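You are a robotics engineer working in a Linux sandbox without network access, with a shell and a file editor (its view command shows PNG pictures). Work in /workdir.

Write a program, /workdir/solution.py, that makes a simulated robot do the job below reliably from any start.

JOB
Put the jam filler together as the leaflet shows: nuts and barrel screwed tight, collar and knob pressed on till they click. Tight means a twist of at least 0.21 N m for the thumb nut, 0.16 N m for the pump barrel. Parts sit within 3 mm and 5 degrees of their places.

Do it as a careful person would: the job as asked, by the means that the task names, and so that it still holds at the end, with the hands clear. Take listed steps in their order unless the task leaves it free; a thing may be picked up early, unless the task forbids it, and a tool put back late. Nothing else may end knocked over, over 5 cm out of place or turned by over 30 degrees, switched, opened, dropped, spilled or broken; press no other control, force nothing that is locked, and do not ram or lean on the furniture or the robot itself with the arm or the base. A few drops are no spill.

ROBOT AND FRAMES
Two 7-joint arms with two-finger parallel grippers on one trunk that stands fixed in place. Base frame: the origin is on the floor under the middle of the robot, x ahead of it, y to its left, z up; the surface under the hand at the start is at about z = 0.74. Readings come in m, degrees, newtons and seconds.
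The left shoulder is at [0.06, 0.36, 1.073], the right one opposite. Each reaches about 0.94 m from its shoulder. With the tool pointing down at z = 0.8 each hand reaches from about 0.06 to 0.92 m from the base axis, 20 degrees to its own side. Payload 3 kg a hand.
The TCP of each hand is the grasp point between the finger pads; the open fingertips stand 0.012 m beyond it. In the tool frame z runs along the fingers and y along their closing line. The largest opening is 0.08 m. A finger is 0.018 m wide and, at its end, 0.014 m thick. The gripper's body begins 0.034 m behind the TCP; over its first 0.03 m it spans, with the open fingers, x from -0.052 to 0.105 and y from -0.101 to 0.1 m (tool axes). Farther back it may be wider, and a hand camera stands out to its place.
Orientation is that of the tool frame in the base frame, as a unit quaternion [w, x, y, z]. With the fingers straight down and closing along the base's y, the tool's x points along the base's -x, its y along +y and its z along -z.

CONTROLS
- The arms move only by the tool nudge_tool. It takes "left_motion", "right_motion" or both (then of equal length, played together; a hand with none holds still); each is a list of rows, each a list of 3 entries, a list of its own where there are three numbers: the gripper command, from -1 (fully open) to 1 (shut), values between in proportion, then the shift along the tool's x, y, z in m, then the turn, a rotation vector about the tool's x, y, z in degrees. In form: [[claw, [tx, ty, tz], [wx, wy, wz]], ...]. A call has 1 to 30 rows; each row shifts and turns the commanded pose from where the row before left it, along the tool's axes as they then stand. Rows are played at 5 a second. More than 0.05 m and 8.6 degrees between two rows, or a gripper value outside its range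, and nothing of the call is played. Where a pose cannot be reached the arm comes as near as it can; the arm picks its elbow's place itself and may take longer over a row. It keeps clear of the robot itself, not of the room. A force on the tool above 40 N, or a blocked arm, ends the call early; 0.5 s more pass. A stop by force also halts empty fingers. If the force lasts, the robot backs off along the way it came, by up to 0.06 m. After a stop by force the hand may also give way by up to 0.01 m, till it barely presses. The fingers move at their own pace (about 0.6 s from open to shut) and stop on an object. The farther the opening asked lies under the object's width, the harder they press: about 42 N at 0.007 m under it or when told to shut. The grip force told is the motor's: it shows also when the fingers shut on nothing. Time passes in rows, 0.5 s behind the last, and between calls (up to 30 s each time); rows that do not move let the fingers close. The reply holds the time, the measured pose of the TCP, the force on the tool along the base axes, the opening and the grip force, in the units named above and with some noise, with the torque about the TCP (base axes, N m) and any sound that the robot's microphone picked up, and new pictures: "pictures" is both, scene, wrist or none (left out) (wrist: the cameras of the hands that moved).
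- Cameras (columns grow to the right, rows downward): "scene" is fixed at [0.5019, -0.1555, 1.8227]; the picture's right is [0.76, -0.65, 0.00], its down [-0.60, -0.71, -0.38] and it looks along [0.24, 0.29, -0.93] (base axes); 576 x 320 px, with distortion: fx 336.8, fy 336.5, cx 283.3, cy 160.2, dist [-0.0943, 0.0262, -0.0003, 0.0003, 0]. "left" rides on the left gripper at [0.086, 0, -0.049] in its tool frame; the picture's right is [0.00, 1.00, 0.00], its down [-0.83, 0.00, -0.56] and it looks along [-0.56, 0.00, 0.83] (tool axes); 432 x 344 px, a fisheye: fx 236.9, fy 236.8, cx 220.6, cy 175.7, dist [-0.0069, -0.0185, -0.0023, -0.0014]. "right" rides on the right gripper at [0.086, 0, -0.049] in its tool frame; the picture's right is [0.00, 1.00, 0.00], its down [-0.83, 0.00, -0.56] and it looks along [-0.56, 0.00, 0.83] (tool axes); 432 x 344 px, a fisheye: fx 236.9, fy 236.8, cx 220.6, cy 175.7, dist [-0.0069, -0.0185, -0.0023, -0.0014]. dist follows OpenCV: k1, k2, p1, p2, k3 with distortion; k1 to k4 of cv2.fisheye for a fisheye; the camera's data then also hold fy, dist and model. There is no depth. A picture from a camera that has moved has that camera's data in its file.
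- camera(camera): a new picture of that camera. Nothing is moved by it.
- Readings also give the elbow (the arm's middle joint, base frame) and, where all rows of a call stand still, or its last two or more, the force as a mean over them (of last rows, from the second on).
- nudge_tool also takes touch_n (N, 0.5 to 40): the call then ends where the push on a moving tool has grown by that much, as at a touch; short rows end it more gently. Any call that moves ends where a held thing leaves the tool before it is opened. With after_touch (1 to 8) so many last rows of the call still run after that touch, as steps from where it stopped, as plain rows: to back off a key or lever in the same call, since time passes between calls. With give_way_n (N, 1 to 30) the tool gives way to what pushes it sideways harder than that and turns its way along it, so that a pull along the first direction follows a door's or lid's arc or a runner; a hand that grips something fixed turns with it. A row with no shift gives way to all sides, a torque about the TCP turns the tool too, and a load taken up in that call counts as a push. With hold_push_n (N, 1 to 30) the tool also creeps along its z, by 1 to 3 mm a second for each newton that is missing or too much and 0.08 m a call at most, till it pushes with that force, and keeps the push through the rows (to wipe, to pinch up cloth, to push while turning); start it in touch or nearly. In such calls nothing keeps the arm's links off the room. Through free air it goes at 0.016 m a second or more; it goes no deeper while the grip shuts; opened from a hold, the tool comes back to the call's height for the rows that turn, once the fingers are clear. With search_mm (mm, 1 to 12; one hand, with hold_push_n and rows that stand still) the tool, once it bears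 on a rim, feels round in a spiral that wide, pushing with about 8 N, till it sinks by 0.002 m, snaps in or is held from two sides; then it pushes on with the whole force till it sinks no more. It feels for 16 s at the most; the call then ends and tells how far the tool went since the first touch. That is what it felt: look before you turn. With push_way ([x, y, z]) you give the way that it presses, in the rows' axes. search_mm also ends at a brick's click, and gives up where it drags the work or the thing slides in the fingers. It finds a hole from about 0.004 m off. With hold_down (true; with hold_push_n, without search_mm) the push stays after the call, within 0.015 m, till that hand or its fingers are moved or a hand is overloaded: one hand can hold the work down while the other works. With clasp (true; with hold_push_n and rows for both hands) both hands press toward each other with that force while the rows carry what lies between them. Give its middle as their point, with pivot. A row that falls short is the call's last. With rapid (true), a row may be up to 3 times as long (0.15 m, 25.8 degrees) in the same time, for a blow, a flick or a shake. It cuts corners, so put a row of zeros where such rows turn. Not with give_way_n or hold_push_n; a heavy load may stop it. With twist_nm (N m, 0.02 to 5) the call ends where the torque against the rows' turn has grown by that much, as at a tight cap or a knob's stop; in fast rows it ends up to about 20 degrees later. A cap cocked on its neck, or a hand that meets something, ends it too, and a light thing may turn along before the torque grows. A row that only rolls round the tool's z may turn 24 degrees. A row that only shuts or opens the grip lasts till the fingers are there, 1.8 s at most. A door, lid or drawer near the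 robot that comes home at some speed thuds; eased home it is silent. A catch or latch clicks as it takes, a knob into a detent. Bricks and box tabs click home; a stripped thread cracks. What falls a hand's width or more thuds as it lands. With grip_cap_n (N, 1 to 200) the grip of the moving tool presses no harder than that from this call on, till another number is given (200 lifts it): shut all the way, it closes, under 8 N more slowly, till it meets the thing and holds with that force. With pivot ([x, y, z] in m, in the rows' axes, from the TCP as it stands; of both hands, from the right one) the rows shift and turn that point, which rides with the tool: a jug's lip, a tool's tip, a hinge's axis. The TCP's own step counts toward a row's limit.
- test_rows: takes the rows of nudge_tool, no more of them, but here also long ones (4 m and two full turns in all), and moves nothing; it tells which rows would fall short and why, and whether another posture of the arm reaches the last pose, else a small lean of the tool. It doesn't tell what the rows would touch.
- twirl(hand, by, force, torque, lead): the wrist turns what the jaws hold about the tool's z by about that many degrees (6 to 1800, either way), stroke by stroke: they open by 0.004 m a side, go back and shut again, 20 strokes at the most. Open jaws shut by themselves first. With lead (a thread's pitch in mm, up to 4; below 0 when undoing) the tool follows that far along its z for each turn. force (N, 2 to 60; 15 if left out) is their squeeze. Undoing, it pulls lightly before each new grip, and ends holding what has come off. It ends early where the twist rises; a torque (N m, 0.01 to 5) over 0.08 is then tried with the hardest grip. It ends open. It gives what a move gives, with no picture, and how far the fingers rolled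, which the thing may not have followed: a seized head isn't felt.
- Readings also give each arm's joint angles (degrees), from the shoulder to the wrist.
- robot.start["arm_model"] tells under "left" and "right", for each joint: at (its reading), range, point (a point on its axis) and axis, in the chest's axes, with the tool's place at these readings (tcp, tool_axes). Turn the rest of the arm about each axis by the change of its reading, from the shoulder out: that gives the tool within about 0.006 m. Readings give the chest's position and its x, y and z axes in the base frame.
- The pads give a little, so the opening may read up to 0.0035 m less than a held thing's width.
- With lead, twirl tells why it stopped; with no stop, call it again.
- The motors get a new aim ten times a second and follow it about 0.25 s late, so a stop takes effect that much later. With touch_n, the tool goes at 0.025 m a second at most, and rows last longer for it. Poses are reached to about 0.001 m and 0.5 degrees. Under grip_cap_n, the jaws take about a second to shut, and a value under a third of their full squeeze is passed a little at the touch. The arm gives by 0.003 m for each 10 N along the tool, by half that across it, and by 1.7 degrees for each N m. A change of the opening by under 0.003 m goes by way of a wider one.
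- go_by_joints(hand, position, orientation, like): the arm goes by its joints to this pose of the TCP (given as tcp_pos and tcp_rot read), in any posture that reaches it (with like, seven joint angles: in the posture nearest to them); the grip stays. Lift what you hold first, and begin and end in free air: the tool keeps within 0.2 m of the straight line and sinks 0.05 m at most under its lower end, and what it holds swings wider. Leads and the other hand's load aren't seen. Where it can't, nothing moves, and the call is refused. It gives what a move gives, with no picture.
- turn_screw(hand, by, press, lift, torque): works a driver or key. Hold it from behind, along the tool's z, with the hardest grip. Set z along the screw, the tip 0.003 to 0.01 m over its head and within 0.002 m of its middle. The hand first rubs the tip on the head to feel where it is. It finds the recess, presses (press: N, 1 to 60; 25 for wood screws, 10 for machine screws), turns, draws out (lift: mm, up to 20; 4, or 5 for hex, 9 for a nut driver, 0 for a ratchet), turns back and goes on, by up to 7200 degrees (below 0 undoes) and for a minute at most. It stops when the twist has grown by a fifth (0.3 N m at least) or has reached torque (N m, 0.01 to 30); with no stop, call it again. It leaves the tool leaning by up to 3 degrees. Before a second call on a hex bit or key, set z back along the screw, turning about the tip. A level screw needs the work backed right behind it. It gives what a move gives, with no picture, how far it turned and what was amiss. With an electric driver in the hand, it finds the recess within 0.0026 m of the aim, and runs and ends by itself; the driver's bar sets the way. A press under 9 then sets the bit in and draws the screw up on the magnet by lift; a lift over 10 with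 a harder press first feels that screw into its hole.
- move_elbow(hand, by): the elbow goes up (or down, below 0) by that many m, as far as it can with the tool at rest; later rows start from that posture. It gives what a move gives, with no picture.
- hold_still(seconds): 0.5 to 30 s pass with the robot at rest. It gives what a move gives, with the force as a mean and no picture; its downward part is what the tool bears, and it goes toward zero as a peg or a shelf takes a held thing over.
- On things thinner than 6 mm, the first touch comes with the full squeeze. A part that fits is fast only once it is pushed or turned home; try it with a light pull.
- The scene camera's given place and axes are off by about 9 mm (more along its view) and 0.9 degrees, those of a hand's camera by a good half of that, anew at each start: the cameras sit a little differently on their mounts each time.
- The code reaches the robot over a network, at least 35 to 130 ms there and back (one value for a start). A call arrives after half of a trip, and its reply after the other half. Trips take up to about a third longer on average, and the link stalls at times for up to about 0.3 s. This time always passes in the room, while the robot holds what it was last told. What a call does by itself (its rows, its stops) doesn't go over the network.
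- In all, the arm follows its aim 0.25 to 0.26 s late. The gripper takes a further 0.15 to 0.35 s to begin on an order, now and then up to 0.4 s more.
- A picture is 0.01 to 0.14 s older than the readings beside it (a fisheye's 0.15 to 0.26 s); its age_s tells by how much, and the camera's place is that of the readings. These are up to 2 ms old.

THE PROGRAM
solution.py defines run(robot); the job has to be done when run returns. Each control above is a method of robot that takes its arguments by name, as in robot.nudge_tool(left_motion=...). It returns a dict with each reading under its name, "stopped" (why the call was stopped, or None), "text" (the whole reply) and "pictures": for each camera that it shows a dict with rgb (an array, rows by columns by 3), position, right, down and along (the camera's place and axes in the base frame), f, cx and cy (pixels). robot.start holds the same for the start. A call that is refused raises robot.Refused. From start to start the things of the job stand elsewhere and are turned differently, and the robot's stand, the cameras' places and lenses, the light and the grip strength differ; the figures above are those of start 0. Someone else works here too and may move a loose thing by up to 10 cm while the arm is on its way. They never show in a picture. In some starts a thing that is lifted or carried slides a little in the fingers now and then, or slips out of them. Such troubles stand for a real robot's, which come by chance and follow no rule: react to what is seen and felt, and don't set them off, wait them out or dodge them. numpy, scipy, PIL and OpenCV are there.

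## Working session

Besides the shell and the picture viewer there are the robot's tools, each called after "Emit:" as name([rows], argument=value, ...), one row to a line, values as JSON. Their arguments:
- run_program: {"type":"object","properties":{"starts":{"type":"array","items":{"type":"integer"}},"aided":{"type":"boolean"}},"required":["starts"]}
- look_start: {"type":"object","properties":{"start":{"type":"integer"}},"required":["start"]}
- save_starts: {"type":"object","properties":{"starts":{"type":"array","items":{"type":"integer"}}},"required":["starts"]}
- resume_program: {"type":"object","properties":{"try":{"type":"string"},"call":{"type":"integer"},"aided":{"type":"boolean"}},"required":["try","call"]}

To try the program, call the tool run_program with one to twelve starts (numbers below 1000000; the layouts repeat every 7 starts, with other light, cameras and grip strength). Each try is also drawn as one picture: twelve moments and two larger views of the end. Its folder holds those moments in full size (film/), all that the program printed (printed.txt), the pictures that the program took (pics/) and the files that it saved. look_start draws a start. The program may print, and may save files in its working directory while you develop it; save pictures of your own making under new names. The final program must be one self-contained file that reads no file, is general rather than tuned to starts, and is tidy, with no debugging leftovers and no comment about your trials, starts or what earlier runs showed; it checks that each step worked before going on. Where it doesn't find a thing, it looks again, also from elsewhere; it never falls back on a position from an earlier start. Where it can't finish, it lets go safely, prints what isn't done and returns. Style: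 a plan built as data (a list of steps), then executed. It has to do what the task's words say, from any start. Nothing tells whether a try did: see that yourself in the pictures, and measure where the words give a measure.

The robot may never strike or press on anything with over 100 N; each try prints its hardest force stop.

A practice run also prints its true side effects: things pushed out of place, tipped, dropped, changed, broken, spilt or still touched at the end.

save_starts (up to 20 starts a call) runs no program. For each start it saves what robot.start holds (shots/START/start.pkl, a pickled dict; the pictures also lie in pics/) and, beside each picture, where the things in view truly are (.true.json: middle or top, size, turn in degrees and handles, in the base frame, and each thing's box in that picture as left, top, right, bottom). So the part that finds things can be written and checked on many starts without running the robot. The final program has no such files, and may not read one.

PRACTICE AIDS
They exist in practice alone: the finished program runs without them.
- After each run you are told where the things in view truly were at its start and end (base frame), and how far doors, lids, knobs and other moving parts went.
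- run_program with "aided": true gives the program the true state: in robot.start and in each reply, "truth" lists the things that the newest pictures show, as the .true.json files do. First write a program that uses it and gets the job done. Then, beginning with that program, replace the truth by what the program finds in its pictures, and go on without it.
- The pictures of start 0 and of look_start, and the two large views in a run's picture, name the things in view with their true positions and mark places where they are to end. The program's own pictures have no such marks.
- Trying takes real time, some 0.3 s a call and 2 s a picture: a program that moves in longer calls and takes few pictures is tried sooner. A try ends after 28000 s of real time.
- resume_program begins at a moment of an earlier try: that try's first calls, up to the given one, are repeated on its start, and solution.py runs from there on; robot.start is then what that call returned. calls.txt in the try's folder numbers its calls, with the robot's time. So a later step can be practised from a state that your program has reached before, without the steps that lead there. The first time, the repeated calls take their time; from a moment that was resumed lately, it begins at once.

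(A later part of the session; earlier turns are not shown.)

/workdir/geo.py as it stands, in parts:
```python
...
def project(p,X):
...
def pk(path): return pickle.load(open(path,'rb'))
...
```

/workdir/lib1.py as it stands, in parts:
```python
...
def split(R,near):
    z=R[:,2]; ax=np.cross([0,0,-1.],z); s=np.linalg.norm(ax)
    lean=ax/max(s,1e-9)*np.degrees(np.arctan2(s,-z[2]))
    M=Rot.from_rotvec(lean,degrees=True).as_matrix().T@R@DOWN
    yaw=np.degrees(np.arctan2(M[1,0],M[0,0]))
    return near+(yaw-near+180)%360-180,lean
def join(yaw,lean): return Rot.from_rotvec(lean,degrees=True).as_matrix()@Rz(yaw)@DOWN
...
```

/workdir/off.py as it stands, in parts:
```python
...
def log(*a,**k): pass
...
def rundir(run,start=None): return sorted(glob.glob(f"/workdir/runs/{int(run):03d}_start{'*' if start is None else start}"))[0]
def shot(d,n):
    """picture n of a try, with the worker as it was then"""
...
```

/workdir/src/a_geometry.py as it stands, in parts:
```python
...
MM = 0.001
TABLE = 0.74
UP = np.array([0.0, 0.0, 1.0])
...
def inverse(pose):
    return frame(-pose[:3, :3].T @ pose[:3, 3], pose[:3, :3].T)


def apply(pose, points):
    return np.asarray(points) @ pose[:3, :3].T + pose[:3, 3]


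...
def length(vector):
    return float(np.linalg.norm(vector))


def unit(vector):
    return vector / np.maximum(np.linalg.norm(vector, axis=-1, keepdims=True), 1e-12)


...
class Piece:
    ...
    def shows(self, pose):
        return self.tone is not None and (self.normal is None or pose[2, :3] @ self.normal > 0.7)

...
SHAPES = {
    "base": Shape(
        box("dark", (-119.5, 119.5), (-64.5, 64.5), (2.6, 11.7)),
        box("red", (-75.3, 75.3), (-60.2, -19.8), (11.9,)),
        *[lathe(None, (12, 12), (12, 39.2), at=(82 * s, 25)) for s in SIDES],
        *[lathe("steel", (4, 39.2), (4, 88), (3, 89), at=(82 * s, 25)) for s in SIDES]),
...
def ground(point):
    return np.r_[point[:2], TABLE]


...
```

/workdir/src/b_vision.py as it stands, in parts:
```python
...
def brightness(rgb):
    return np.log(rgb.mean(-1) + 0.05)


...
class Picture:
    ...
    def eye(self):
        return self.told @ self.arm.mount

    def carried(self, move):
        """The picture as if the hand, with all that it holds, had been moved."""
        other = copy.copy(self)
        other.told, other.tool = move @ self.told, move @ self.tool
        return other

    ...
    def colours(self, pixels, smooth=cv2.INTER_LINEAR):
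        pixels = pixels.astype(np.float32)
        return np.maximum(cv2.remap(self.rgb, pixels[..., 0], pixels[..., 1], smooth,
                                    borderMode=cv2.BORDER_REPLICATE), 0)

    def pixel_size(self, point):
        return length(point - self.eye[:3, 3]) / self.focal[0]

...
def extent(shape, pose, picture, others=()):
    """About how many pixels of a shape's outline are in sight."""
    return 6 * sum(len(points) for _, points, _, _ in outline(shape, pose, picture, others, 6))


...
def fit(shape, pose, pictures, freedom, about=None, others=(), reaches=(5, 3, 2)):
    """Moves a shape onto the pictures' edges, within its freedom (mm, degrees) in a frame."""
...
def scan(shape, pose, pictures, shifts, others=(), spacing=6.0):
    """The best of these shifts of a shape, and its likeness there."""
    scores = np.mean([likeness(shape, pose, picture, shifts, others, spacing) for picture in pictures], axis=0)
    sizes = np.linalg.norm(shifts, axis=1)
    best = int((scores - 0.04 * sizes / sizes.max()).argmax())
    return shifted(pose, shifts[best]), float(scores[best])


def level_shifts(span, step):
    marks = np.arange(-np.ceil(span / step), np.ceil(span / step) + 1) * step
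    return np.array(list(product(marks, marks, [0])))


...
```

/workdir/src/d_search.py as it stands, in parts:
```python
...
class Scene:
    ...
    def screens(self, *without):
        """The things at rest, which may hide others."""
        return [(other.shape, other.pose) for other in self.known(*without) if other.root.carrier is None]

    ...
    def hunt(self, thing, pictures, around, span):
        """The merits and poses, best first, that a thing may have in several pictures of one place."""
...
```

View /workdir/tmp/a.png

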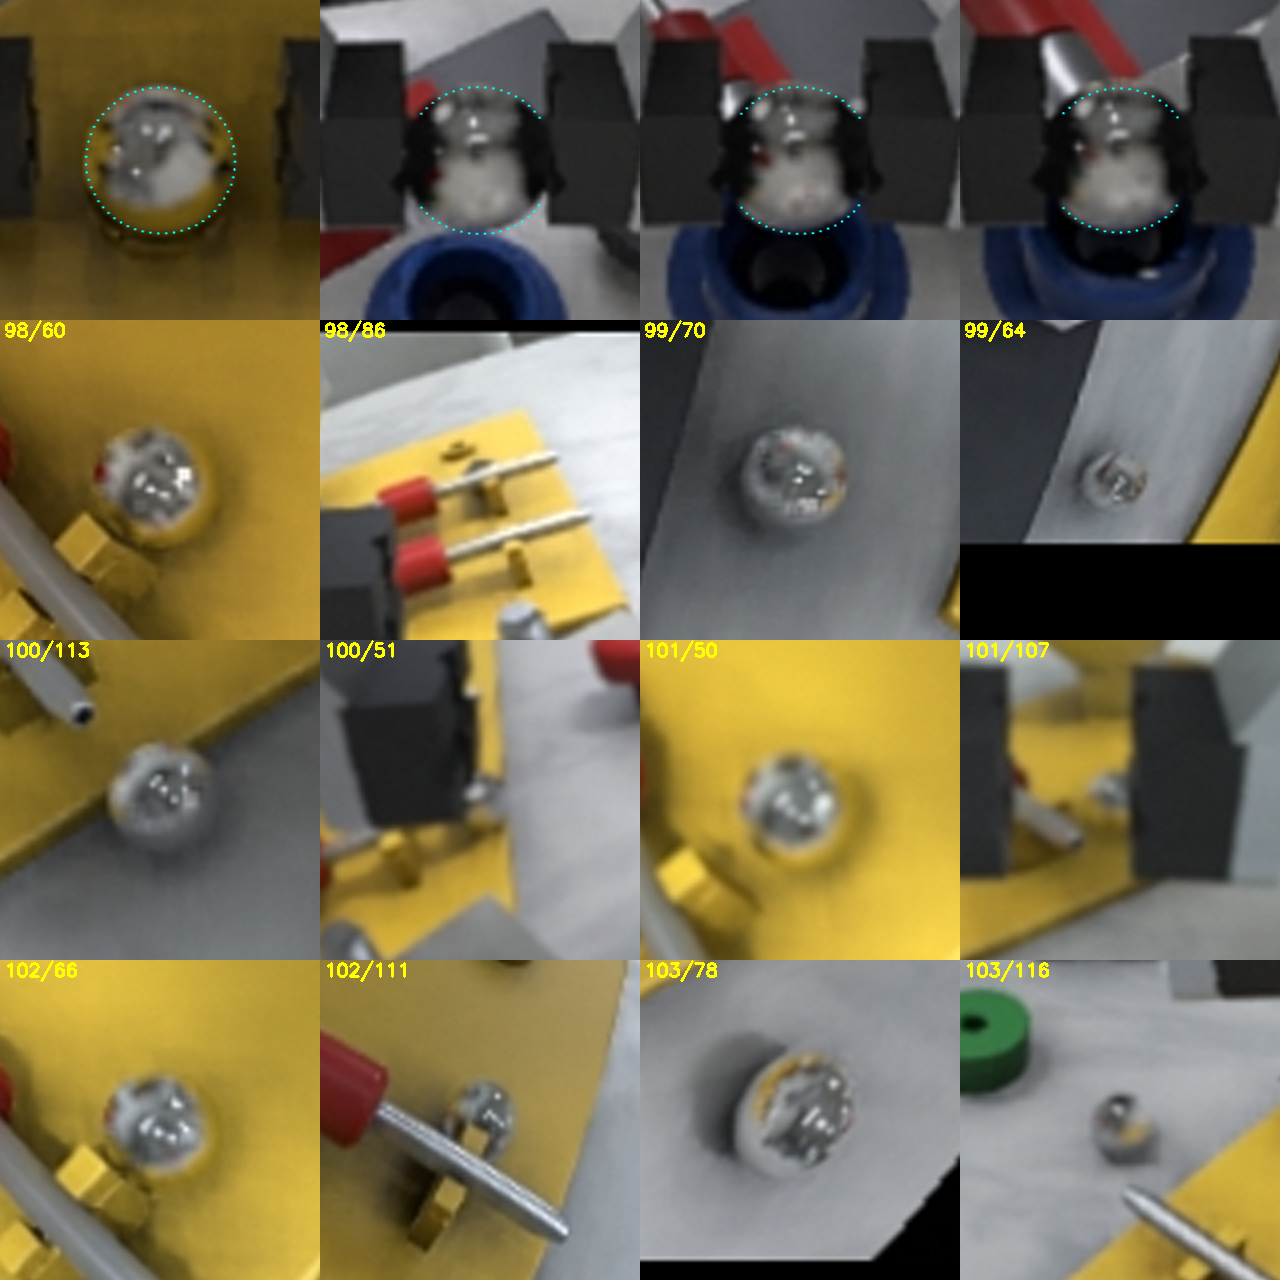

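```bash
cd /workdir && for s in 98 101 102 103; do echo == $s; G='LOST|CLOSE|LOCATED' W=110 ./lg 030 $s valve.ball.into | tail -9; done; cat sim2.py; sed -n '60,100p' sim.py
```

```text
== 98
 581.1 CLOSE ball 88 [0.9963 0.2505 0.753 ] 0.401
 595.8 LOST ball 91 [0.642 0.38 0.74 ] [([0.745, -0.167, 0.755], -83.0, 49)]
 612.1 CLOSE ball 94 [0.6093 0.2764 0.7485] 0.401
 626.9 CLOSE ball 97 [0.7013 0.265 0.7605] 0.401
 641.1 CLOSE ball 100 [0.5934 0.5023 0.7554] 0.401
 656.3 LOST ball 103 [0.832 0.38 0.74 ] [([0.745, -0.167, 0.755], -83.0, 49)]
 672.5 CLOSE ball 106 [0.729 0.2237 0.7571] 0.401
 687.2 CLOSE ball 109 [0.7237 0.2705 0.7469] 0.401
 701.9 CLOSE ball 112 [1.0076 0.4061 0.7516] 0.401
== 101
 582.7 LOST ball 96 [ 0.638 -0.08 0.74 ] [([0.741, -0.104, 0.755], -82.0, 63)]
 598.4 CLOSE ball 99 [ 0.7403 -0.1029 0.7554] 0.585
 613.1 CLOSE ball 102 [ 0.6235 -0.1223 0.749 ] 0.585
 628.0 CLOSE ball 105 [ 0.6051 -0.0225 0.7551] 0.585
 642.0 LOST ball 108 [ 0.828 -0.08 0.74 ] [([0.741, -0.104, 0.755], -82.0, 63)]
 658.2 CLOSE ball 111 [ 0.7317 -0.0924 0.771 ] 0.585
 672.6 CLOSE ball 114 [ 0.732 -0.0051 0.7708] 0.585
 690.4 LOST ball 117 [0.638 0.62 0.74 ] [([0.741, -0.104, 0.755], -82.0, 63)]
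 718.2 CLOSE ball 120 [0.7379 0.785 0.7484] 0.585
== 102
 570.9 CLOSE ball 88 [0.9243 0.4666 0.7522] 0.487
 590.4 LOST ball 91 [ 0.642 -0.08 0.74 ] [([0.767, -0.172, 0.755], 135.0, 97)]
 606.0 CLOSE ball 94 [ 0.7732 -0.2414 0.7581] 0.487
 621.1 CLOSE ball 97 [ 0.7666 -0.1692 0.7571] 0.634
 636.1 LOST ball 100 [ 0.832 -0.08 0.74 ] [([0.767, -0.172, 0.755], 135.0, 97)]
 652.7 CLOSE ball 103 [ 0.7678 -0.1705 0.7551] 0.634
 668.1 CLOSE ball 106 [ 0.6663 -0.1277 0.7509] 0.634
 683.1 CLOSE ball 109 [ 0.8998 -0.0668 0.764 ] 0.634
 702.8 LOST ball 112 [0.642 0.62 0.74 ] [([0.767, -0.172, 0.755], 135.0, 97)]
== 103
 587.2 CLOSE ball 97 [0.6953 0.3027 0.7502] 0.591
 601.7 CLOSE ball 100 [1.0049 0.4661 0.7527] 0.591
 620.8 LOST ball 103 [ 0.64 -0.08 0.74] [([0.739, -0.05, 0.749], -136.0, 39)]
 636.6 CLOSE ball 106 [ 0.7398 -0.0505 0.7486] 0.637
 650.9 CLOSE ball 109 [ 0.779 -0.0291 0.7728] 0.637
 665.3 CLOSE ball 112 [ 0.6135 -0.1085 0.7473] 0.637
 679.8 LOST ball 115 [ 0.83 -0.08 0.74] [([0.739, -0.05, 0.749], -136.0, 39)]
 695.8 CLOSE ball 118 [ 0.7484 -0.0744 0.7699] 0.637
 713.5 LOST ball 121 [0.64 0.62 0.74] [([0.739, -0.05, 0.749], -136.0, 39)]
"""recovery planning for tumbled parts: python3 sim2.py regex [n] [v]"""
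from sim import *
import re, traceback
from multiprocessing import Pool
def prepared(seed,upto):
    W=world(seed); sc=W.scene; sc['base'].pose=work_place(sc)
    for t in sc.small():
        if clearance(t.shape,t.pose,sweep(sc['base'].shape,[sc['base'].pose]))<0.012: t.pose=W.places(t,ground(t.middle),0)[0]
    for n,st in enumerate(PLAN[:upto]):
        if st.seat: st.seat.fill(sc,0); sc[st.seat.part].finished=True
    if upto>8 and not sc['hopper'].fitted: sc['hopper'].pose=rested(sc['hopper'].shape,np.array([0.64,-0.25,TABLE]))
    for a in W.arms: a.pose=a.rest
    return W
def setup(a):
    n,tilt,seed=a; rng=np.random.default_rng(seed*100+n); st=PLAN[n]; W=prepared(seed%7,n); sc=W.scene; t=sc[st.seat.part]
    src=ground(t.middle); dst=ground(st.seat.pose(sc)[:3,3])
    for _ in range(300):
        spot=src+(dst-src)*rng.uniform(0,0.6)+np.r_[rng.normal(0,0.04,2),0]
        pose=rested(t.shape,spot,rng.uniform(0,360),tilt)
        for z in (0,0.006,0.012):
            p=shifted(pose,z*UP); ok=min([clearance(o.shape,o.pose,apply(p,t.shape.skin)) for o in sc.known(t)]+[clearance(t.shape,p,sc.cloud(t))])>-0.0005
            if ok: break
        if ok and spot[0]>0.57: break
    t.pose=p; return W,st,t
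def one(a):
    n,tilt,seed=a; W,st,t=setup(a); p=t.pose; LOG.clear(); t0=time.time()
    try: st.carry_out(W); r='ok'
    except Setback as e: r=f'FAIL {e}'
    except Exception: r='CRASH '+traceback.format_exc()[-700:]
    return f"{t.name} {tilt} s{seed} at {(t.last_pose if 0 else p)[:3,3].round(3)} {time.time()-t0:.0f}s {r} | "+'; '.join(l.replace('choose ','').replace(t.name+' ','') for l in LOG if l.startswith(('stop','turn','aside','REACH','shove','roll','relay')+(('choose','meet') if len(sys.argv)>3 else ())))
if __name__=='__main__':
    N=int(sys.argv[2]) if len(sys.argv)>2 else 2
    jobs=[(n,tilt,s+3*n) for n,st in enumerate(PLAN) if st.seat for tilt in RESTS[st.seat.part.split()[-1]] for s in range(N) if re.search(sys.argv[1],f'{st.seat.part} {tilt}$')]
    for r in Pool(int(os.environ.get("P",2))).imap(one,jobs): print(r,flush=True)
        if n<lo or n>hi: continue
        try: step.carry_out(W)
        except Setback as e: trace('SETBACK',step.title,e); return False
    return True
if __name__=='__main__':
  for seed in range(int(sys.argv[1]),int(sys.argv[2])+1):
    LOG.clear(); t0=time.time(); W=world(seed); ok=play_plan(W)
    print(seed,ok,round(time.time()-t0),'; '.join(l.replace('choose ','') for l in LOG if len(sys.argv)>3 and not l.startswith(('felt','tow')) or l.startswith(('SETB','REACH','stop','aside'))),flush=True)
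```

```bash
cd /workdir && timeout 550 python3 sim2.py ball 24 v 2>&1 | cut -c1-230
```

```text
ball 0 s42 at [ 0.768 -0.186  0.746] 1s ok | right 0 35.7 -78 30
ball 0 s43 at [ 0.632 -0.174  0.74 ] 3s ok | left 0 44.5 -90 10; aside hopper [ 0.64 -0.25  0.74] [ 0.618 -0.322  0.74 ]; hopper right 0 49.9 0 0
ball 0 s44 at [ 0.678 -0.027  0.74 ] 0s ok | left 0 45.7 -10 10
ball 0 s45 at [ 0.783 -0.1    0.746] 4s ok | stopover 0 [ 0.605 -0.04   0.74 ] 49.9; right 0 49.6 -24 0; left 0 45.8 6 10
ball 0 s46 at [ 0.713 -0.164  0.74 ] 2s ok | left 0 41.8 15 20; aside hopper [ 0.64 -0.25  0.74] [ 0.618 -0.322  0.74 ]; hopper right 0 49.9 0 0
ball 0 s47 at [ 0.759 -0.082  0.746] 1s ok | left 0 42.7 3 20
ball 0 s48 at [ 0.73  -0.041  0.74 ] 1s ok | left 0 44.6 -83 10
ball 0 s49 at [ 0.728 -0.033  0.746] 1s ok | left 0 44.3 78 10
ball 0 s50 at [ 0.714 -0.029  0.746] 1s ok | left 0 43.7 -15 10
ball 0 s51 at [ 0.742 -0.182  0.746] 1s ok | right 0 30.4 -69 30
ball 0 s52 at [ 0.737 -0.118  0.746] 1s ok | left 0 42.2 -26 20
ball 0 s53 at [ 0.721 -0.179  0.74 ] 4s ok | stopover 0 [ 0.605 -0.05   0.74 ] 49.9; right 0 40.4 -164 10; left 0 45.7 7 10
ball 0 s54 at [ 0.689 -0.093  0.74 ] 0s ok | left 0 44.7 78 10
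ball 0 s55 at [0.712 0.036 0.74 ] 1s ok | left 0 34.8 -31 10
ball 0 s56 at [ 0.769 -0.056  0.746] 1s ok | left 0 43.1 7 10
ball 0 s57 at [ 0.701 -0.082  0.746] 1s ok | left 0 44.5 31 10
ball 0 s58 at [ 0.704 -0.058  0.74 ] 0s ok | left 0 44.5 59 10
ball 0 s59 at [ 0.752 -0.032  0.746] 1s ok | left 0 43.8 7 10
ball 0 s60 at [0.7   0.038 0.74 ] 1s ok | left 0 39.5 -36 20
ball 0 s61 at [ 0.62  -0.082  0.74 ] 0s ok | left 0 45.8 -2 10
ball 0 s62 at [ 0.836 -0.053  0.746] 2s FAIL no hand can get at the ball | stopover 0 False -inf; stopover 0 False -inf
ball 0 s63 at [ 0.776 -0.108  0.746] 1s ok | left 0 34.1 -147 30
ball 0 s64 at [ 0.727 -0.086  0.746] 1s ok | left 0 43.7 -15 10
ball 0 s65 at [0.672 0.035 0.752] 1s ok | left 0 45.7 -47 10
```

```bash
cd /workdir && cat > o18.py <<'E'
import os; os.environ['OMP_NUM_THREADS']=os.environ['OPENBLAS_NUM_THREADS']='1'
from off import *
import re
from multiprocessing import Pool
def sets(s):
    d=rundir(30,s)
    for l in open(d+'/log.txt'):
        m=re.match(r'\s*[\d.]+ (LOST|CLOSE) ball (\d+) \[([^\]]*)\]',l)
        if m: yield s,m.group(1),int(m.group(2)),np.array(m.group(3).split(),float)
def load(s,n):
    d=rundir(30,s); P=[shot(d,n+k) for k in range(3)]; W=P[2].W
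    t=[t for p in P for t in p.truth if t['name']=='valve ball']
    return P,W,(np.array(t[-1]['centre']) if t else np.zeros(3))
def one(a):
    s,kind,n,at=a; P,W,true=load(s,n); sc=W.scene; b=sc['ball']
    R=sc.hunt(b,P,at,0.17 if kind=='LOST' else 0.035)
    return a,true,[(m,p) for m,p in R]
if __name__=='__main__':
    jobs=[a for s in range(98,104) for a in sets(s)]
    t0=time.time(); R=Pool(2).map(one,jobs); pickle.dump(R,open('tmp/ballsets.pkl','wb')); print(len(jobs),time.time()-t0)
E
timeout 570 python3 o18.py
cat > o19.py <<'E'
from o18 import *
R=pk('tmp/ballsets.pkl')
def sparkle(p,mid):
    g=np.stack(np.meshgrid(*[np.linspace(-1,1,9)]*2),-1)*5*MM/p.pixel_size(mid)
    c=p.colours(p.project(mid)+g); L=brightness(c); gx,gy=np.gradient(L)
    M=np.cov(np.array([gx.ravel(),gy.ravel()]))
    return np.sqrt(np.linalg.eigvalsh(M)[0]), np.median(c.min(-1)/(c.max(-1)+1e-6)), np.median(c.mean(-1))
T=[];F=[]
for (s,kind,n,at),true,res in R:
    P,W,_=load(s,n); seen=[]
    inr=np.abs(true-at)[:2].max()<(0.17 if kind=='LOST' else 0.035); rank=None
    for m,pose in res:
        mid=apply(pose,(0,0,0.009))
        if m<0.25 or any(length(mid-o)<0.01 for o in seen): continue
        seen.append(mid); f=np.array([sparkle(p,mid) for p in P]); ok=length(mid-true)<0.005
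        vis=[extent(SHAPES['ball'],pose,p,W.scene.screens())/max(1,2*np.pi*0.009/p.pixel_size(mid)) for p in P]
        line=f"{s} {kind} {n} m {m:.2f} {mid.round(3)} sp {f[:,0].round(3)} grey {f[:,1].round(2)} lum {f[:,2].round(2)} vis {np.round(vis,1)}"
        if ok: rank=len(seen); T.append(line+f' rank {rank}')
        else: F.append((m,np.median(f[:,0]),line))
    if inr and rank is None: T.append(f'{s} {kind} {n} MISSED {true} {[np.round(sparkle(p,true),2).tolist() for p in P]}')
print('\n'.join(T)); print(len(F)); print('\n'.join(l for m,sp,l in sorted(F,reverse=True)[:25]))
E
python3 o19.py
```

```text
124 30.10038733482361
99 LOST 77 MISSED [0.7   0.033 0.749] [[0.06, 0.97, 0.66], [0.06, 0.97, 0.69], [0.07, 0.97, 0.64]]
100 LOST 101 m 0.79 [ 0.734 -0.048  0.756] sp [0.075 0.071 0.063] grey [0.94 0.93 0.94] lum [0.67 0.69 0.67] vis [1.2 1.1 1. ] rank 1
100 CLOSE 104 m 0.78 [ 0.735 -0.048  0.755] sp [0.109 0.095 0.1  ] grey [0.97 0.96 0.96] lum [0.66 0.61 0.56] vis [0.8 1.  0.8] rank 1
100 LOST 108 m 0.80 [ 0.719 -0.042  0.749] sp [0.071 0.077 0.07 ] grey [0.97 0.94 0.98] lum [0.65 0.66 0.64] vis [1.  0.9 1. ] rank 1
100 CLOSE 111 MISSED [ 0.719 -0.042  0.749] [[0.11, 0.96, 0.61], [0.11, 0.97, 0.6], [0.12, 0.97, 0.59]]
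101 LOST 96 m 0.80 [ 0.74  -0.103  0.755] sp [0.029 0.044 0.027] grey [0.8  0.86 0.71] lum [0.62 0.71 0.59] vis [1.1 0.9 1.2] rank 1
101 CLOSE 99 m 0.58 [ 0.741 -0.103  0.755] sp [0.077 0.071 0.086] grey [0.94 0.94 0.95] lum [0.6  0.71 0.64] vis [1. 1. 1.] rank 1
101 LOST 108 m 0.61 [ 0.741 -0.103  0.754] sp [0.084 0.043 0.06 ] grey [0.89 0.84 0.87] lum [0.71 0.66 0.59] vis [1. 1. 1.] rank 2
101 CLOSE 111 m 0.50 [ 0.742 -0.103  0.756] sp [0.078 0.074 0.075] grey [0.94 0.95 0.95] lum [0.63 0.66 0.65] vis [1.  0.9 0.9] rank 1
102 LOST 91 m 0.75 [ 0.767 -0.169  0.757] sp [0.036 0.072 0.043] grey [0.81 0.9  0.74] lum [0.57 0.63 0.56] vis [0.9 0.8 0.9] rank 2
102 CLOSE 97 m 0.64 [ 0.766 -0.169  0.757] sp [0.081 0.111 0.084] grey [0.92 0.93 0.91] lum [0.6  0.59 0.52] vis [0.9 1.  0.7] rank 1
102 LOST 100 m 0.65 [ 0.768 -0.171  0.755] sp [0.067 0.089 0.076] grey [0.89 0.91 0.78] lum [0.61 0.65 0.58] vis [0.7 1.  0.6] rank 1
102 CLOSE 103 m 0.64 [ 0.768 -0.17   0.754] sp [0.09  0.086 0.097] grey [0.93 0.92 0.89] lum [0.62 0.62 0.57] vis [0.7 0.9 0.7] rank 1
103 LOST 103 m 0.88 [ 0.74  -0.05   0.749] sp [0.046 0.04  0.034] grey [0.95 0.94 0.98] lum [0.69 0.68 0.65] vis [1.  1.1 1.2] rank 1
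103 CLOSE 106 MISSED [ 0.739 -0.05   0.749] [[0.08, 0.96, 0.64], [0.09, 0.97, 0.6], [0.13, 0.98, 0.64]]
103 LOST 115 MISSED [ 0.739 -0.05   0.749] [[0.08, 0.95, 0.59], [0.07, 0.95, 0.66], [0.1, 0.98, 0.68]]
103 CLOSE 118 m 0.49 [ 0.739 -0.054  0.746] sp [0.049 0.075 0.084] grey [0.97 0.95 0.97] lum [0.63 0.61 0.63] vis [1.  0.9 1. ] rank 1
297
102 LOST 91 m 0.80 [ 0.776 -0.24   0.748] sp [0.045 0.142 0.01 ] grey [0.24 0.25 0.94] lum [0.52 0.48 0.24] vis [0.6 0.4 0. ]
98 LOST 103 m 0.72 [0.729 0.224 0.757] sp [0.018 0.02  0.   ] grey [0.96 0.96 0.97] lum [0.24 0.59 0.57] vis [0.9 0.  0. ]
101 LOST 96 m 0.72 [ 0.624 -0.122  0.749] sp [0.022 0.012 0.018] grey [0.33 0.83 0.31] lum [0.51 0.41 0.47] vis [0.4 0.6 0. ]
98 LOST 55 m 0.71 [ 0.754 -0.237  0.756] sp [0.021 0.014 0.   ] grey [0.32 0.4  0.54] lum [0.95 0.88 0.  ] vis [1.5 1.5 0. ]
101 LOST 84 m 0.69 [0.993 0.422 0.746] sp [0.007 0.013 0.009] grey [0.99 0.99 0.99] lum [0.54 0.78 0.72] vis [1.4 1.2 1.4]
100 LOST 108 m 0.68 [ 0.777 -0.111  0.751] sp [0.062 0.024 0.056] grey [0.68 0.25 0.42] lum [0.55 0.35 0.49] vis [0.4 0.4 0.3]
103 LOST 91 m 0.67 [0.997 0.422 0.746] sp [0.004 0.007 0.006] grey [0.99 0.98 0.99] lum [0.6  0.81 0.73] vis [1.4 1.2 1.4]
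101 LOST 108 m 0.66 [ 0.732 -0.092  0.771] sp [0.066 0.02  0.063] grey [0.32 0.36 0.73] lum [0.6  0.74 0.55] vis [1. 1. 1.]
100 LOST 65 m 0.65 [0.744 0.132 0.772] sp [0.012 0.045 0.004] grey [0.97 0.85 0.97] lum [0.85 0.13 0.73] vis [0.  0.4 0. ]
103 LOST 121 m 0.64 [0.718 0.517 0.751] sp [0.067 0.038 0.023] grey [0.99 0.95 0.99] lum [0.59 0.35 0.71] vis [1.1 1.3 0.9]
101 LOST 51 m 0.63 [0.72  0.111 0.77 ] sp [0.017 0.049 0.012] grey [0.91 0.97 0.93] lum [0.25 0.89 0.22] vis [0.5 0.1 0.7]
100 LOST 108 m 0.63 [0.709 0.113 0.761] sp [0.007 0.015 0.008] grey [0.96 0.94 0.97] lum [0.19 0.19 0.19] vis [0.9 0.8 0.9]
102 LOST 70 m 0.63 [0.592 0.209 0.753] sp [0.014 0.043 0.031] grey [0.95 0.97 0.95] lum [0.71 0.17 0.51] vis [0.9 0.  1. ]
103 CLOSE 106 m 0.63 [ 0.738 -0.056  0.748] sp [0.053 0.066 0.105] grey [0.96 0.98 0.96] lum [0.6  0.58 0.61] vis [1. 1. 1.]
102 LOST 112 m 0.63 [0.682 0.51  0.746] sp [0.017 0.019 0.013] grey [0.96 0.97 0.98] lum [0.8  0.58 0.61] vis [0.8 1.1 0.6]
102 LOST 70 m 0.61 [0.635 0.339 0.751] sp [0.112 0.09  0.116] grey [0.9  0.92 0.9 ] lum [0.25 0.27 0.22] vis [0.8 0.8 0.6]
102 LOST 70 m 0.61 [0.739 0.352 0.752] sp [0.052 0.05  0.009] grey [0.99 0.98 0.99] lum [0.69 0.42 0.74] vis [1.2 1.1 1.1]
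102 LOST 82 m 0.60 [0.934 0.347 0.751] sp [0.009 0.011 0.01 ] grey [0.98 0.97 0.97] lum [0.76 0.89 0.71] vis [1.2 1.2 1.1]
103 LOST 103 m 0.59 [ 0.779 -0.029  0.773] sp [0.024 0.015 0.042] grey [0.65 0.5  0.6 ] lum [0.71 0.94 0.64] vis [0.6 1.1 1.3]
98 LOST 79 m 0.59 [0.789 0.106 0.748] sp [0.021 0.017 0.09 ] grey [0.91 0.98 0.97] lum [0.46 0.48 0.53] vis [0.7 0.9 0.3]
100 LOST 77 m 0.59 [0.746 0.365 0.748] sp [0.043 0.032 0.048] grey [0.97 0.97 0.98] lum [0.52 0.52 0.66] vis [1.2 1.2 1. ]
99 LOST 77 m 0.59 [0.696 0.034 0.746] sp [0.053 0.063 0.049] grey [0.98 0.99 0.98] lum [0.64 0.63 0.59] vis [1.  0.8 1. ]
103 CLOSE 76 m 0.59 [ 0.755 -0.183  0.76 ] sp [0.273 0.    0.065] grey [0.28 0.37 0.55] lum [0.51 0.45 0.67] vis [1.  0.  0.2]
102 LOST 58 m 0.59 [0.962 0.197 0.751] sp [0.014 0.018 0.047] grey [0.9  0.37 0.99] lum [0.21 0.31 1.12] vis [1.1 1.  1.3]
99 LOST 77 m 0.59 [0.692 0.044 0.751] sp [0.037 0.069 0.032] grey [0.98 0.98 0.99] lum [0.6  0.61 0.6 ] vis [0.9 0.7 0.8]
```

```bash
cd /workdir && cat > o20.py <<'E'
from o18 import *
def glitter(p,centres):
    size=0.009/p.pixel_size(centres.mean(0))
    fine=np.sqrt(np.maximum(cv2.cornerMinEigenVal(brightness(p.rgb),3),0))
    grey=(p.rgb.min(-1)>0.7*p.rgb.max(-1))
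    busy=np.minimum(fine/CAP,1)*grey*(p.rgb.mean(-1)>0.25)
    m=cv2.GaussianBlur(busy.astype(np.float32),(0,0),SIG*size)
    m=m-W2*cv2.GaussianBlur(busy.astype(np.float32),(0,0),1.3*size)
    px=p.project(centres+K*unit(unit(p.eye[:3,3]-centres)+UP)).astype(np.float32)
    i=np.clip(px.round().astype(int),0,p.size-1)
    return m[i[:,1],i[:,0]]*p.shows(px)
def search(sc,P,at,span):
    b=SHAPES['ball']; C=ground(at)+level_shifts(span,MM if span<0.1 else 2*MM)
    cloud=sc.cloud(sc['ball']); low=cloud[cloud[:,2]<TABLE+0.0125]
    tree=cKDTree(cloud); out=[]
    C=np.vstack([C+(0.009+h)*UP for h in (0,0.006,0.012)]); gap=tree.query(C,distance_upper_bound=0.02)[0]
    C=C[(gap>0.006)&((gap<0.0105)|(C[:,2]<TABLE+0.01))]
    if not len(C): return []
    S=np.array([glitter(p,C) for p in P]); s=(S.mean(0)+S.min(0))/2 if 0 else S.mean(0)
    for k in range(4):
        j=s.argmax(); out.append((s[j],C[j],S[:,j])); s=np.where(np.linalg.norm(C-C[j],axis=1)<0.015,-1,s)
    return out
jobs=[a for s in range(98,104) for a in sets(s)]; L=[load(a[0],a[2]) for a in jobs]
for CAP,SIG,W2,K in ((0.03,0.4,0.7,0.007),(0.05,0.4,0.7,0.007),(0.02,0.4,0.7,0.007),(0.03,0.4,0,0.007),(0.03,0.4,1,0.007)):
    T={'LOST':[],'CLOSE':[]};F={'LOST':[],'CLOSE':[]};E=[]
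    for (s,kind,n,at),(P,W,true) in zip(jobs,L):
        span=0.17 if kind=='LOST' else 0.035; hit=0
        for m,c,S in search(W.scene,P,at,span):
            if length(c-true)<0.012:
                hit=hit or m
                if kind=='CLOSE': E.append((c-true)*1e3)
            else: F[kind].append((round(float(m),2),s,n,c.round(3).tolist()))
        if np.abs(true-at)[:2].max()<span: T[kind].append(round(float(hit),2))
    print(CAP,SIG,W2,K)
    for k in T: print(' ',k,sorted(T[k]),'\n    false',sorted(F[k])[::-1][:5])
    print('  err',np.round(E,1).tolist())
E
timeout 560 python3 o20.py
```

```text
0.03 0.4 0.7 0.007
  LOST [0.49, 0.5, 0.57, 0.59, 0.6, 0.62, 0.63, 0.66, 0.7] 
    false [(0.52, 99, 65, [0.691, 0.047, 0.755]), (0.5, 100, 108, [0.615, 0.126, 0.755]), (0.5, 100, 44, [0.676, 0.211, 0.761]), (0.5, 98, 55, [0.681, 0.214, 0.761]), (0.45, 103, 55, [0.673, 0.209, 0.761])]
  CLOSE [0.61, 0.64, 0.65, 0.65, 0.66, 0.67, 0.67, 0.68] 
    false [(0.39, 102, 49, [0.605, 0.162, 0.749]), (0.38, 103, 70, [1.005, 0.283, 0.749]), (0.38, 102, 49, [0.611, 0.136, 0.749]), (0.37, 102, 73, [0.6, 0.175, 0.749]), (0.37, 102, 49, [0.6, 0.18, 0.749])]
  err [[-1.7, 0.4, 0.0], [-1.9, -1.1, 0.0], [-1.7, 1.1, 0.0], [-1.3, 0.6, 0.0], [-2.4, -0.2, 0.0], [-2.2, 0.5, 0.0], [-2.2, -0.5, 0.0], [5.0, -0.1, 0.0], [-1.6, -1.4, 0.0]]
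0.05 0.4 0.7 0.007
  LOST [0.44, 0.47, 0.59, 0.6, 0.6, 0.61, 0.62, 0.65, 0.66] 
    false [(0.52, 99, 65, [0.691, 0.047, 0.755]), (0.46, 100, 44, [0.674, 0.211, 0.761]), (0.46, 98, 55, [0.681, 0.214, 0.761]), (0.43, 103, 55, [0.673, 0.209, 0.761]), (0.43, 100, 108, [0.615, 0.126, 0.755])]
  CLOSE [0.58, 0.59, 0.6, 0.61, 0.62, 0.62, 0.64, 0.66] 
    false [(0.34, 102, 49, [0.605, 0.162, 0.749]), (0.33, 102, 49, [0.6, 0.18, 0.749]), (0.32, 102, 73, [0.6, 0.175, 0.749]), (0.32, 102, 49, [0.611, 0.136, 0.749]), (0.32, 101, 57, [0.632, 0.135, 0.749])]
  err [[-1.7, 0.4, 0.0], [-1.9, -1.1, 0.0], [-1.7, 1.1, 0.0], [-1.3, 0.6, 0.0], [-2.4, -0.2, 0.0], [-2.2, 0.5, 0.0], [-2.2, -1.5, 0.0], [5.0, -0.1, 0.0], [-0.6, -1.4, 0.0]]
0.02 0.4 0.7 0.007
  LOST [0.48, 0.5, 0.53, 0.57, 0.58, 0.6, 0.61, 0.66, 0.71] 
    false [(0.53, 100, 108, [0.615, 0.124, 0.755]), (0.51, 100, 44, [0.676, 0.211, 0.761]), (0.49, 101, 63, [0.594, 0.224, 0.755]), (0.49, 99, 65, [0.691, 0.047, 0.755]), (0.49, 98, 55, [0.681, 0.214, 0.761])]
  CLOSE [0.59, 0.62, 0.63, 0.66, 0.66, 0.67, 0.69, 0.69] 
    false [(0.43, 103, 73, [1.005, 0.241, 0.749]), (0.42, 103, 70, [1.005, 0.283, 0.749]), (0.42, 102, 49, [0.605, 0.162, 0.749]), (0.41, 102, 49, [0.611, 0.136, 0.749]), (0.41, 101, 87, [0.995, 0.4, 0.749])]
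  err [[-1.7, 0.4, 0.0], [-1.9, -1.1, 0.0], [-0.7, 0.1, 0.0], [-1.3, 0.6, 0.0], [-2.4, -0.2, 0.0], [-2.2, 0.5, 0.0], [-1.2, -1.5, 0.0], [5.0, 0.9, 0.0], [-1.6, -1.4, 0.0]]
0.03 0.4 0 0.007
  LOST [0.0, 0.57, 0.77, 0.82, 0.82, 0.9, 0.9, 0.93, 0.96] 
    false [(0.9, 102, 82, [0.992, 0.55, 0.749]), (0.88, 99, 65, [0.691, 0.047, 0.755]), (0.85, 102, 82, [0.982, 0.536, 0.749]), (0.83, 98, 55, [0.681, 0.214, 0.761]), (0.81, 102, 82, [1.002, 0.344, 0.749])]
  CLOSE [0.78, 0.78, 0.78, 0.78, 0.87, 0.89, 0.9, 0.91] 
    false [(0.65, 103, 70, [1.005, 0.283, 0.749]), (0.63, 103, 73, [1.002, 0.212, 0.749]), (0.62, 103, 100, [1.014, 0.435, 0.749]), (0.62, 103, 73, [1.007, 0.235, 0.749]), (0.62, 103, 73, [1.003, 0.277, 0.749])]
  err [[-1.7, 0.4, 0.0], [-1.9, -1.1, 0.0], [-1.7, 1.1, 0.0], [-1.3, 0.6, 0.0], [-2.4, -0.2, 0.0], [-2.2, 0.5, 0.0], [-1.2, -1.5, 0.0], [5.0, -0.1, 0.0], [-0.6, -1.4, 0.0]]
0.03 0.4 1 0.007
  LOST [0.41, 0.45, 0.46, 0.46, 0.5, 0.51, 0.52, 0.6, 0.65] 
    false [(0.39, 100, 108, [0.615, 0.126, 0.755]), (0.37, 100, 44, [0.674, 0.211, 0.761]), (0.37, 99, 65, [0.691, 0.047, 0.755]), (0.36, 98, 55, [0.681, 0.214, 0.761]), (0.35, 100, 108, [0.623, 0.108, 0.755])]
  CLOSE [0.49, 0.52, 0.54, 0.59, 0.6, 0.61, 0.63, 0.63] 
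    false [(0.31, 102, 49, [0.605, 0.162, 0.749]), (0.3, 102, 49, [0.611, 0.136, 0.749]), (0.29, 102, 73, [0.6, 0.175, 0.749]), (0.29, 102, 49, [0.6, 0.18, 0.749]), (0.29, 101, 57, [0.632, 0.135, 0.749])]
  err [[-1.7, 0.4, 0.0], [-1.9, -1.1, 0.0], [-1.7, 1.1, 0.0], [-1.3, 0.6, 0.0], [-2.4, -0.2, 0.0], [-2.2, 0.5, 0.0], [-2.2, -0.5, 0.0], [5.0, 0.9, 0.0], [-1.6, -1.4, 0.0]]
```

```bash
cd /workdir && cat > o21.py <<'E'
from off import *
import re
for d in [rundir(30,96)]+[rundir(28,s) for s in range(74,86)]+[rundir(24,s) for s in range(38,50)]:
    for l in open(d+'/log.txt'):
        m=re.search(r'held ball q \S+ pic (\d+)',l)
        if not m: continue
        n=int(m.group(1)); late=shot(d,n); early=shot(d,n-1); arm=late.arm; early.arm=arm; early.load=arm.load
        thing,tool=arm.load,arm.pose; P=[early.carried(tool@inverse(early.tool)),late]
        true=[np.array(t['centre']) for t in late.truth if t['name']=='valve ball']
        if not true: continue
        e=lambda p:((apply(p,thing.shape.middle)-true[0])*1e3).round(1)
        pose,q=fit(thing.shape,thing.pose,P,(1,0.3,0.5,0.3,0.5,0.4),tool)
        shifts=np.array(list(product(np.arange(-14,14.1),[0],np.arange(-8,22.1))))*MM@tool[:3,:3].T
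        st=scan(thing.shape,thing.pose,P,shifts); tr=fit(thing.shape,st[0],P,(3,0.3,3,0.3,3,0.4),tool)
        print(d[-11:],'nominal',e(thing.pose),'fit',e(pose),round(q,2),'trial',e(tr[0]),round(tr[1],2))
E
python3 o21.py
```

```text
030_start96 nominal [ 0.3 -0.2 -1.2] fit [-0.1 -0.4 -1.5] 0.76 trial [-1.1 -0.1 -4.3] 0.88
028_start74 nominal [ 0.7  0.1 -0.4] fit [ 0.5 -0.6 -0.4] 0.85 trial [  3.7  -1.1 -24.6] 0.66
028_start75 nominal [ 0.5 -0.4 -2.1] fit [ 0.3 -0.4 -1.6] 0.86 trial [ 0.9 -0.5 -0.1] 0.89
028_start76 nominal [-0.2 -0.4 -0.7] fit [-0.5 -0.8 -0.6] 0.92 trial [-0.3 -0.9  0.2] 0.93
028_start77 nominal [ 1.2  0.2 -0.7] fit [ 0.3  0.1 -1. ] 0.84 trial [ 0.   0.1 -1.7] 0.87
028_start78 nominal [-0.5 -0.1 -0.2] fit [-0.3 -0.3 -0.1] 0.87 trial [-0.4 -0.2 -1. ] 0.89
028_start79 nominal [ 0.5  0.5 -0.9] fit [ 0.   0.6 -0.7] 0.89 trial [0.7 0.5 0.8] 0.89
028_start80 nominal [-0.7 -0.2 -0.4] fit [-0.9 -0.5 -0.5] 0.92 trial [-1.  -0.5 -0.8] 0.98
028_start81 nominal [-0.   0.2 -1.3] fit [ 0.2  0.1 -0.9] 0.96 trial [ 0.4  0.1 -0. ] 0.93
028_start82 nominal [ 1.  -0.4 -0.8] fit [ 0.4 -0.7 -0.9] 0.84 trial [-0.3 -0.5 -2.5] 0.84
028_start83 nominal [ 0.3 -0.5 -0.3] fit [ 1.  -0.7  0.2] 0.97 trial [ 1.1 -0.7  0.6] 0.94
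028_start84 nominal [-0.5  0.1 -1.1] fit [ 0.  -0.4 -0.9] 0.81 trial [ 10.1  -1.1 -20.9] 0.68
028_start85 nominal [-0.5 -0.2 -0.2] fit [ 0.5 -0.6  0.1] 0.76 trial [ 7.1 -2.3 -6.3] 0.64
024_start39 nominal [-0.3  0.4  0.1] fit [-0.7 -0.  -0.2] 0.95 trial [-0.6 -0.2  0.4] 0.97
024_start40 nominal [-0.5 -0.1  0. ] fit [ 0.1 -0.   0.1] 0.94 trial [ 8.8 -0.5 -4.5] 0.74
024_start41 nominal [-0.1  0.1 -0.5] fit [-0.6 -0.2 -0.4] 0.97 trial [-0.3 -0.3  0.4] 0.94
024_start42 nominal [ 0.1  0.6 -1.2] fit [ 0.5  1.  -1.3] 0.96 trial [ 0.6  1.  -1.2] 0.97
024_start43 nominal [ 0.6  0.2 -0.9] fit [ 0.3 -0.3 -1.1] 0.78 trial [10.  -1.6 -2.4] 0.51
024_start44 nominal [-0.   0.2 -0.7] fit [ 0.4 -0.1 -0.4] 0.89 trial [ 0.5 -0.1 -0.4] 0.89
024_start45 nominal [1.  0.1 0. ] fit [ 0.7 -0.1 -0.2] 0.9 trial [ 0.6 -0.1 -0.6] 0.91
024_start46 nominal [ 0.4 -0.1 -0.3] fit [ 0.6 -0.2  0. ] 0.93 trial [ 0.8 -0.2  0.9] 0.93
024_start47 nominal [ 1.1  0.4 -1.3] fit [ 0.8 -0.  -1.5] 0.87 trial [-0.3  0.4 -4.3] 0.86
024_start48 nominal [0.2 0.4 0.2] fit [0.2 0.  0.5] 0.79 trial [10.4 -2.6  0.7] 0.65
```

```bash
cd /workdir && cat > o22.py <<'E'
import re,glob,collections,numpy as np
R=collections.defaultdict(list)
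for f in sorted(glob.glob('runs/028_*/log.txt')+glob.glob('runs/03*_*/log.txt')+glob.glob('runs/024_*/log.txt')):
    for l in open(f):
        m=re.search(r'([\d.]+) +held (.*) q (\S+) pic (\d+).* d \[(.*?)\] err \[(.*?)\]',l)
        if m:
            d,e=(np.array(m.group(k).split(),float) for k in (5,6)); k=m.group(2).split()[-1]
            if k=='block': e=e*0+[0,0,e[2]]
            R[k].append((float(m.group(3)),np.linalg.norm(e)))
            if np.linalg.norm(e)>3 or np.linalg.norm(d)>5.5: print(f[5:17],m.group(1),m.group(2),'q',m.group(3),'pic',m.group(4),'d',d,'err',e)
for k,v in R.items():
    v=np.array(v); print(k,len(v),'q',np.percentile(v[:,0],[0,10,50]).round(2),'err',np.percentile(v[:,1],[50,90,100]).round(1))
E
python3 o22.py
```

```text
024_start41/ 1261.1 hopper q 0.81 pic 103 d [-0.3  7.4 -1. ] err [-0.1  0.1 -0.8]
028_start76/ 839.7 hopper q 0.61 pic 66 d [  8.9   2.7 -10.5] err [ 0.7  0.2 -2. ]
030_start96/ 1355.6 ball q 0.90 pic 116 d [-1.9  0.2 -3.8] err [-1.5 -0.  -5. ]
nut 91 q [0.79 0.87 0.92] err [0.8 1.3 2.5]
block 30 q [0.65 0.77 0.85] err [0.4 0.6 1. ]
nozzle 50 q [0.58 0.68 0.82] err [0.9 1.3 2.6]
hopper 56 q [0.61 0.79 0.93] err [0.8 1.2 2.1]
barrel 25 q [0.75 0.84 0.91] err [0.8 1.1 1.3]
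piston 25 q [0.81 0.83 0.87] err [0.9 1.4 2.1]
collar 34 q [0.68 0.84 0.93] err [1.  1.5 1.8]
knob 24 q [0.79 0.81 0.87] err [1.1 1.5 1.8]
cage 35 q [0.74 0.78 0.85] err [0.7 1.1 1.4]
ball 23 q [0.76 0.82 0.88] err [1.  1.6 5.2]
lid 27 q [0.76 0.82 0.85] err [1.1 1.5 1.7]
```

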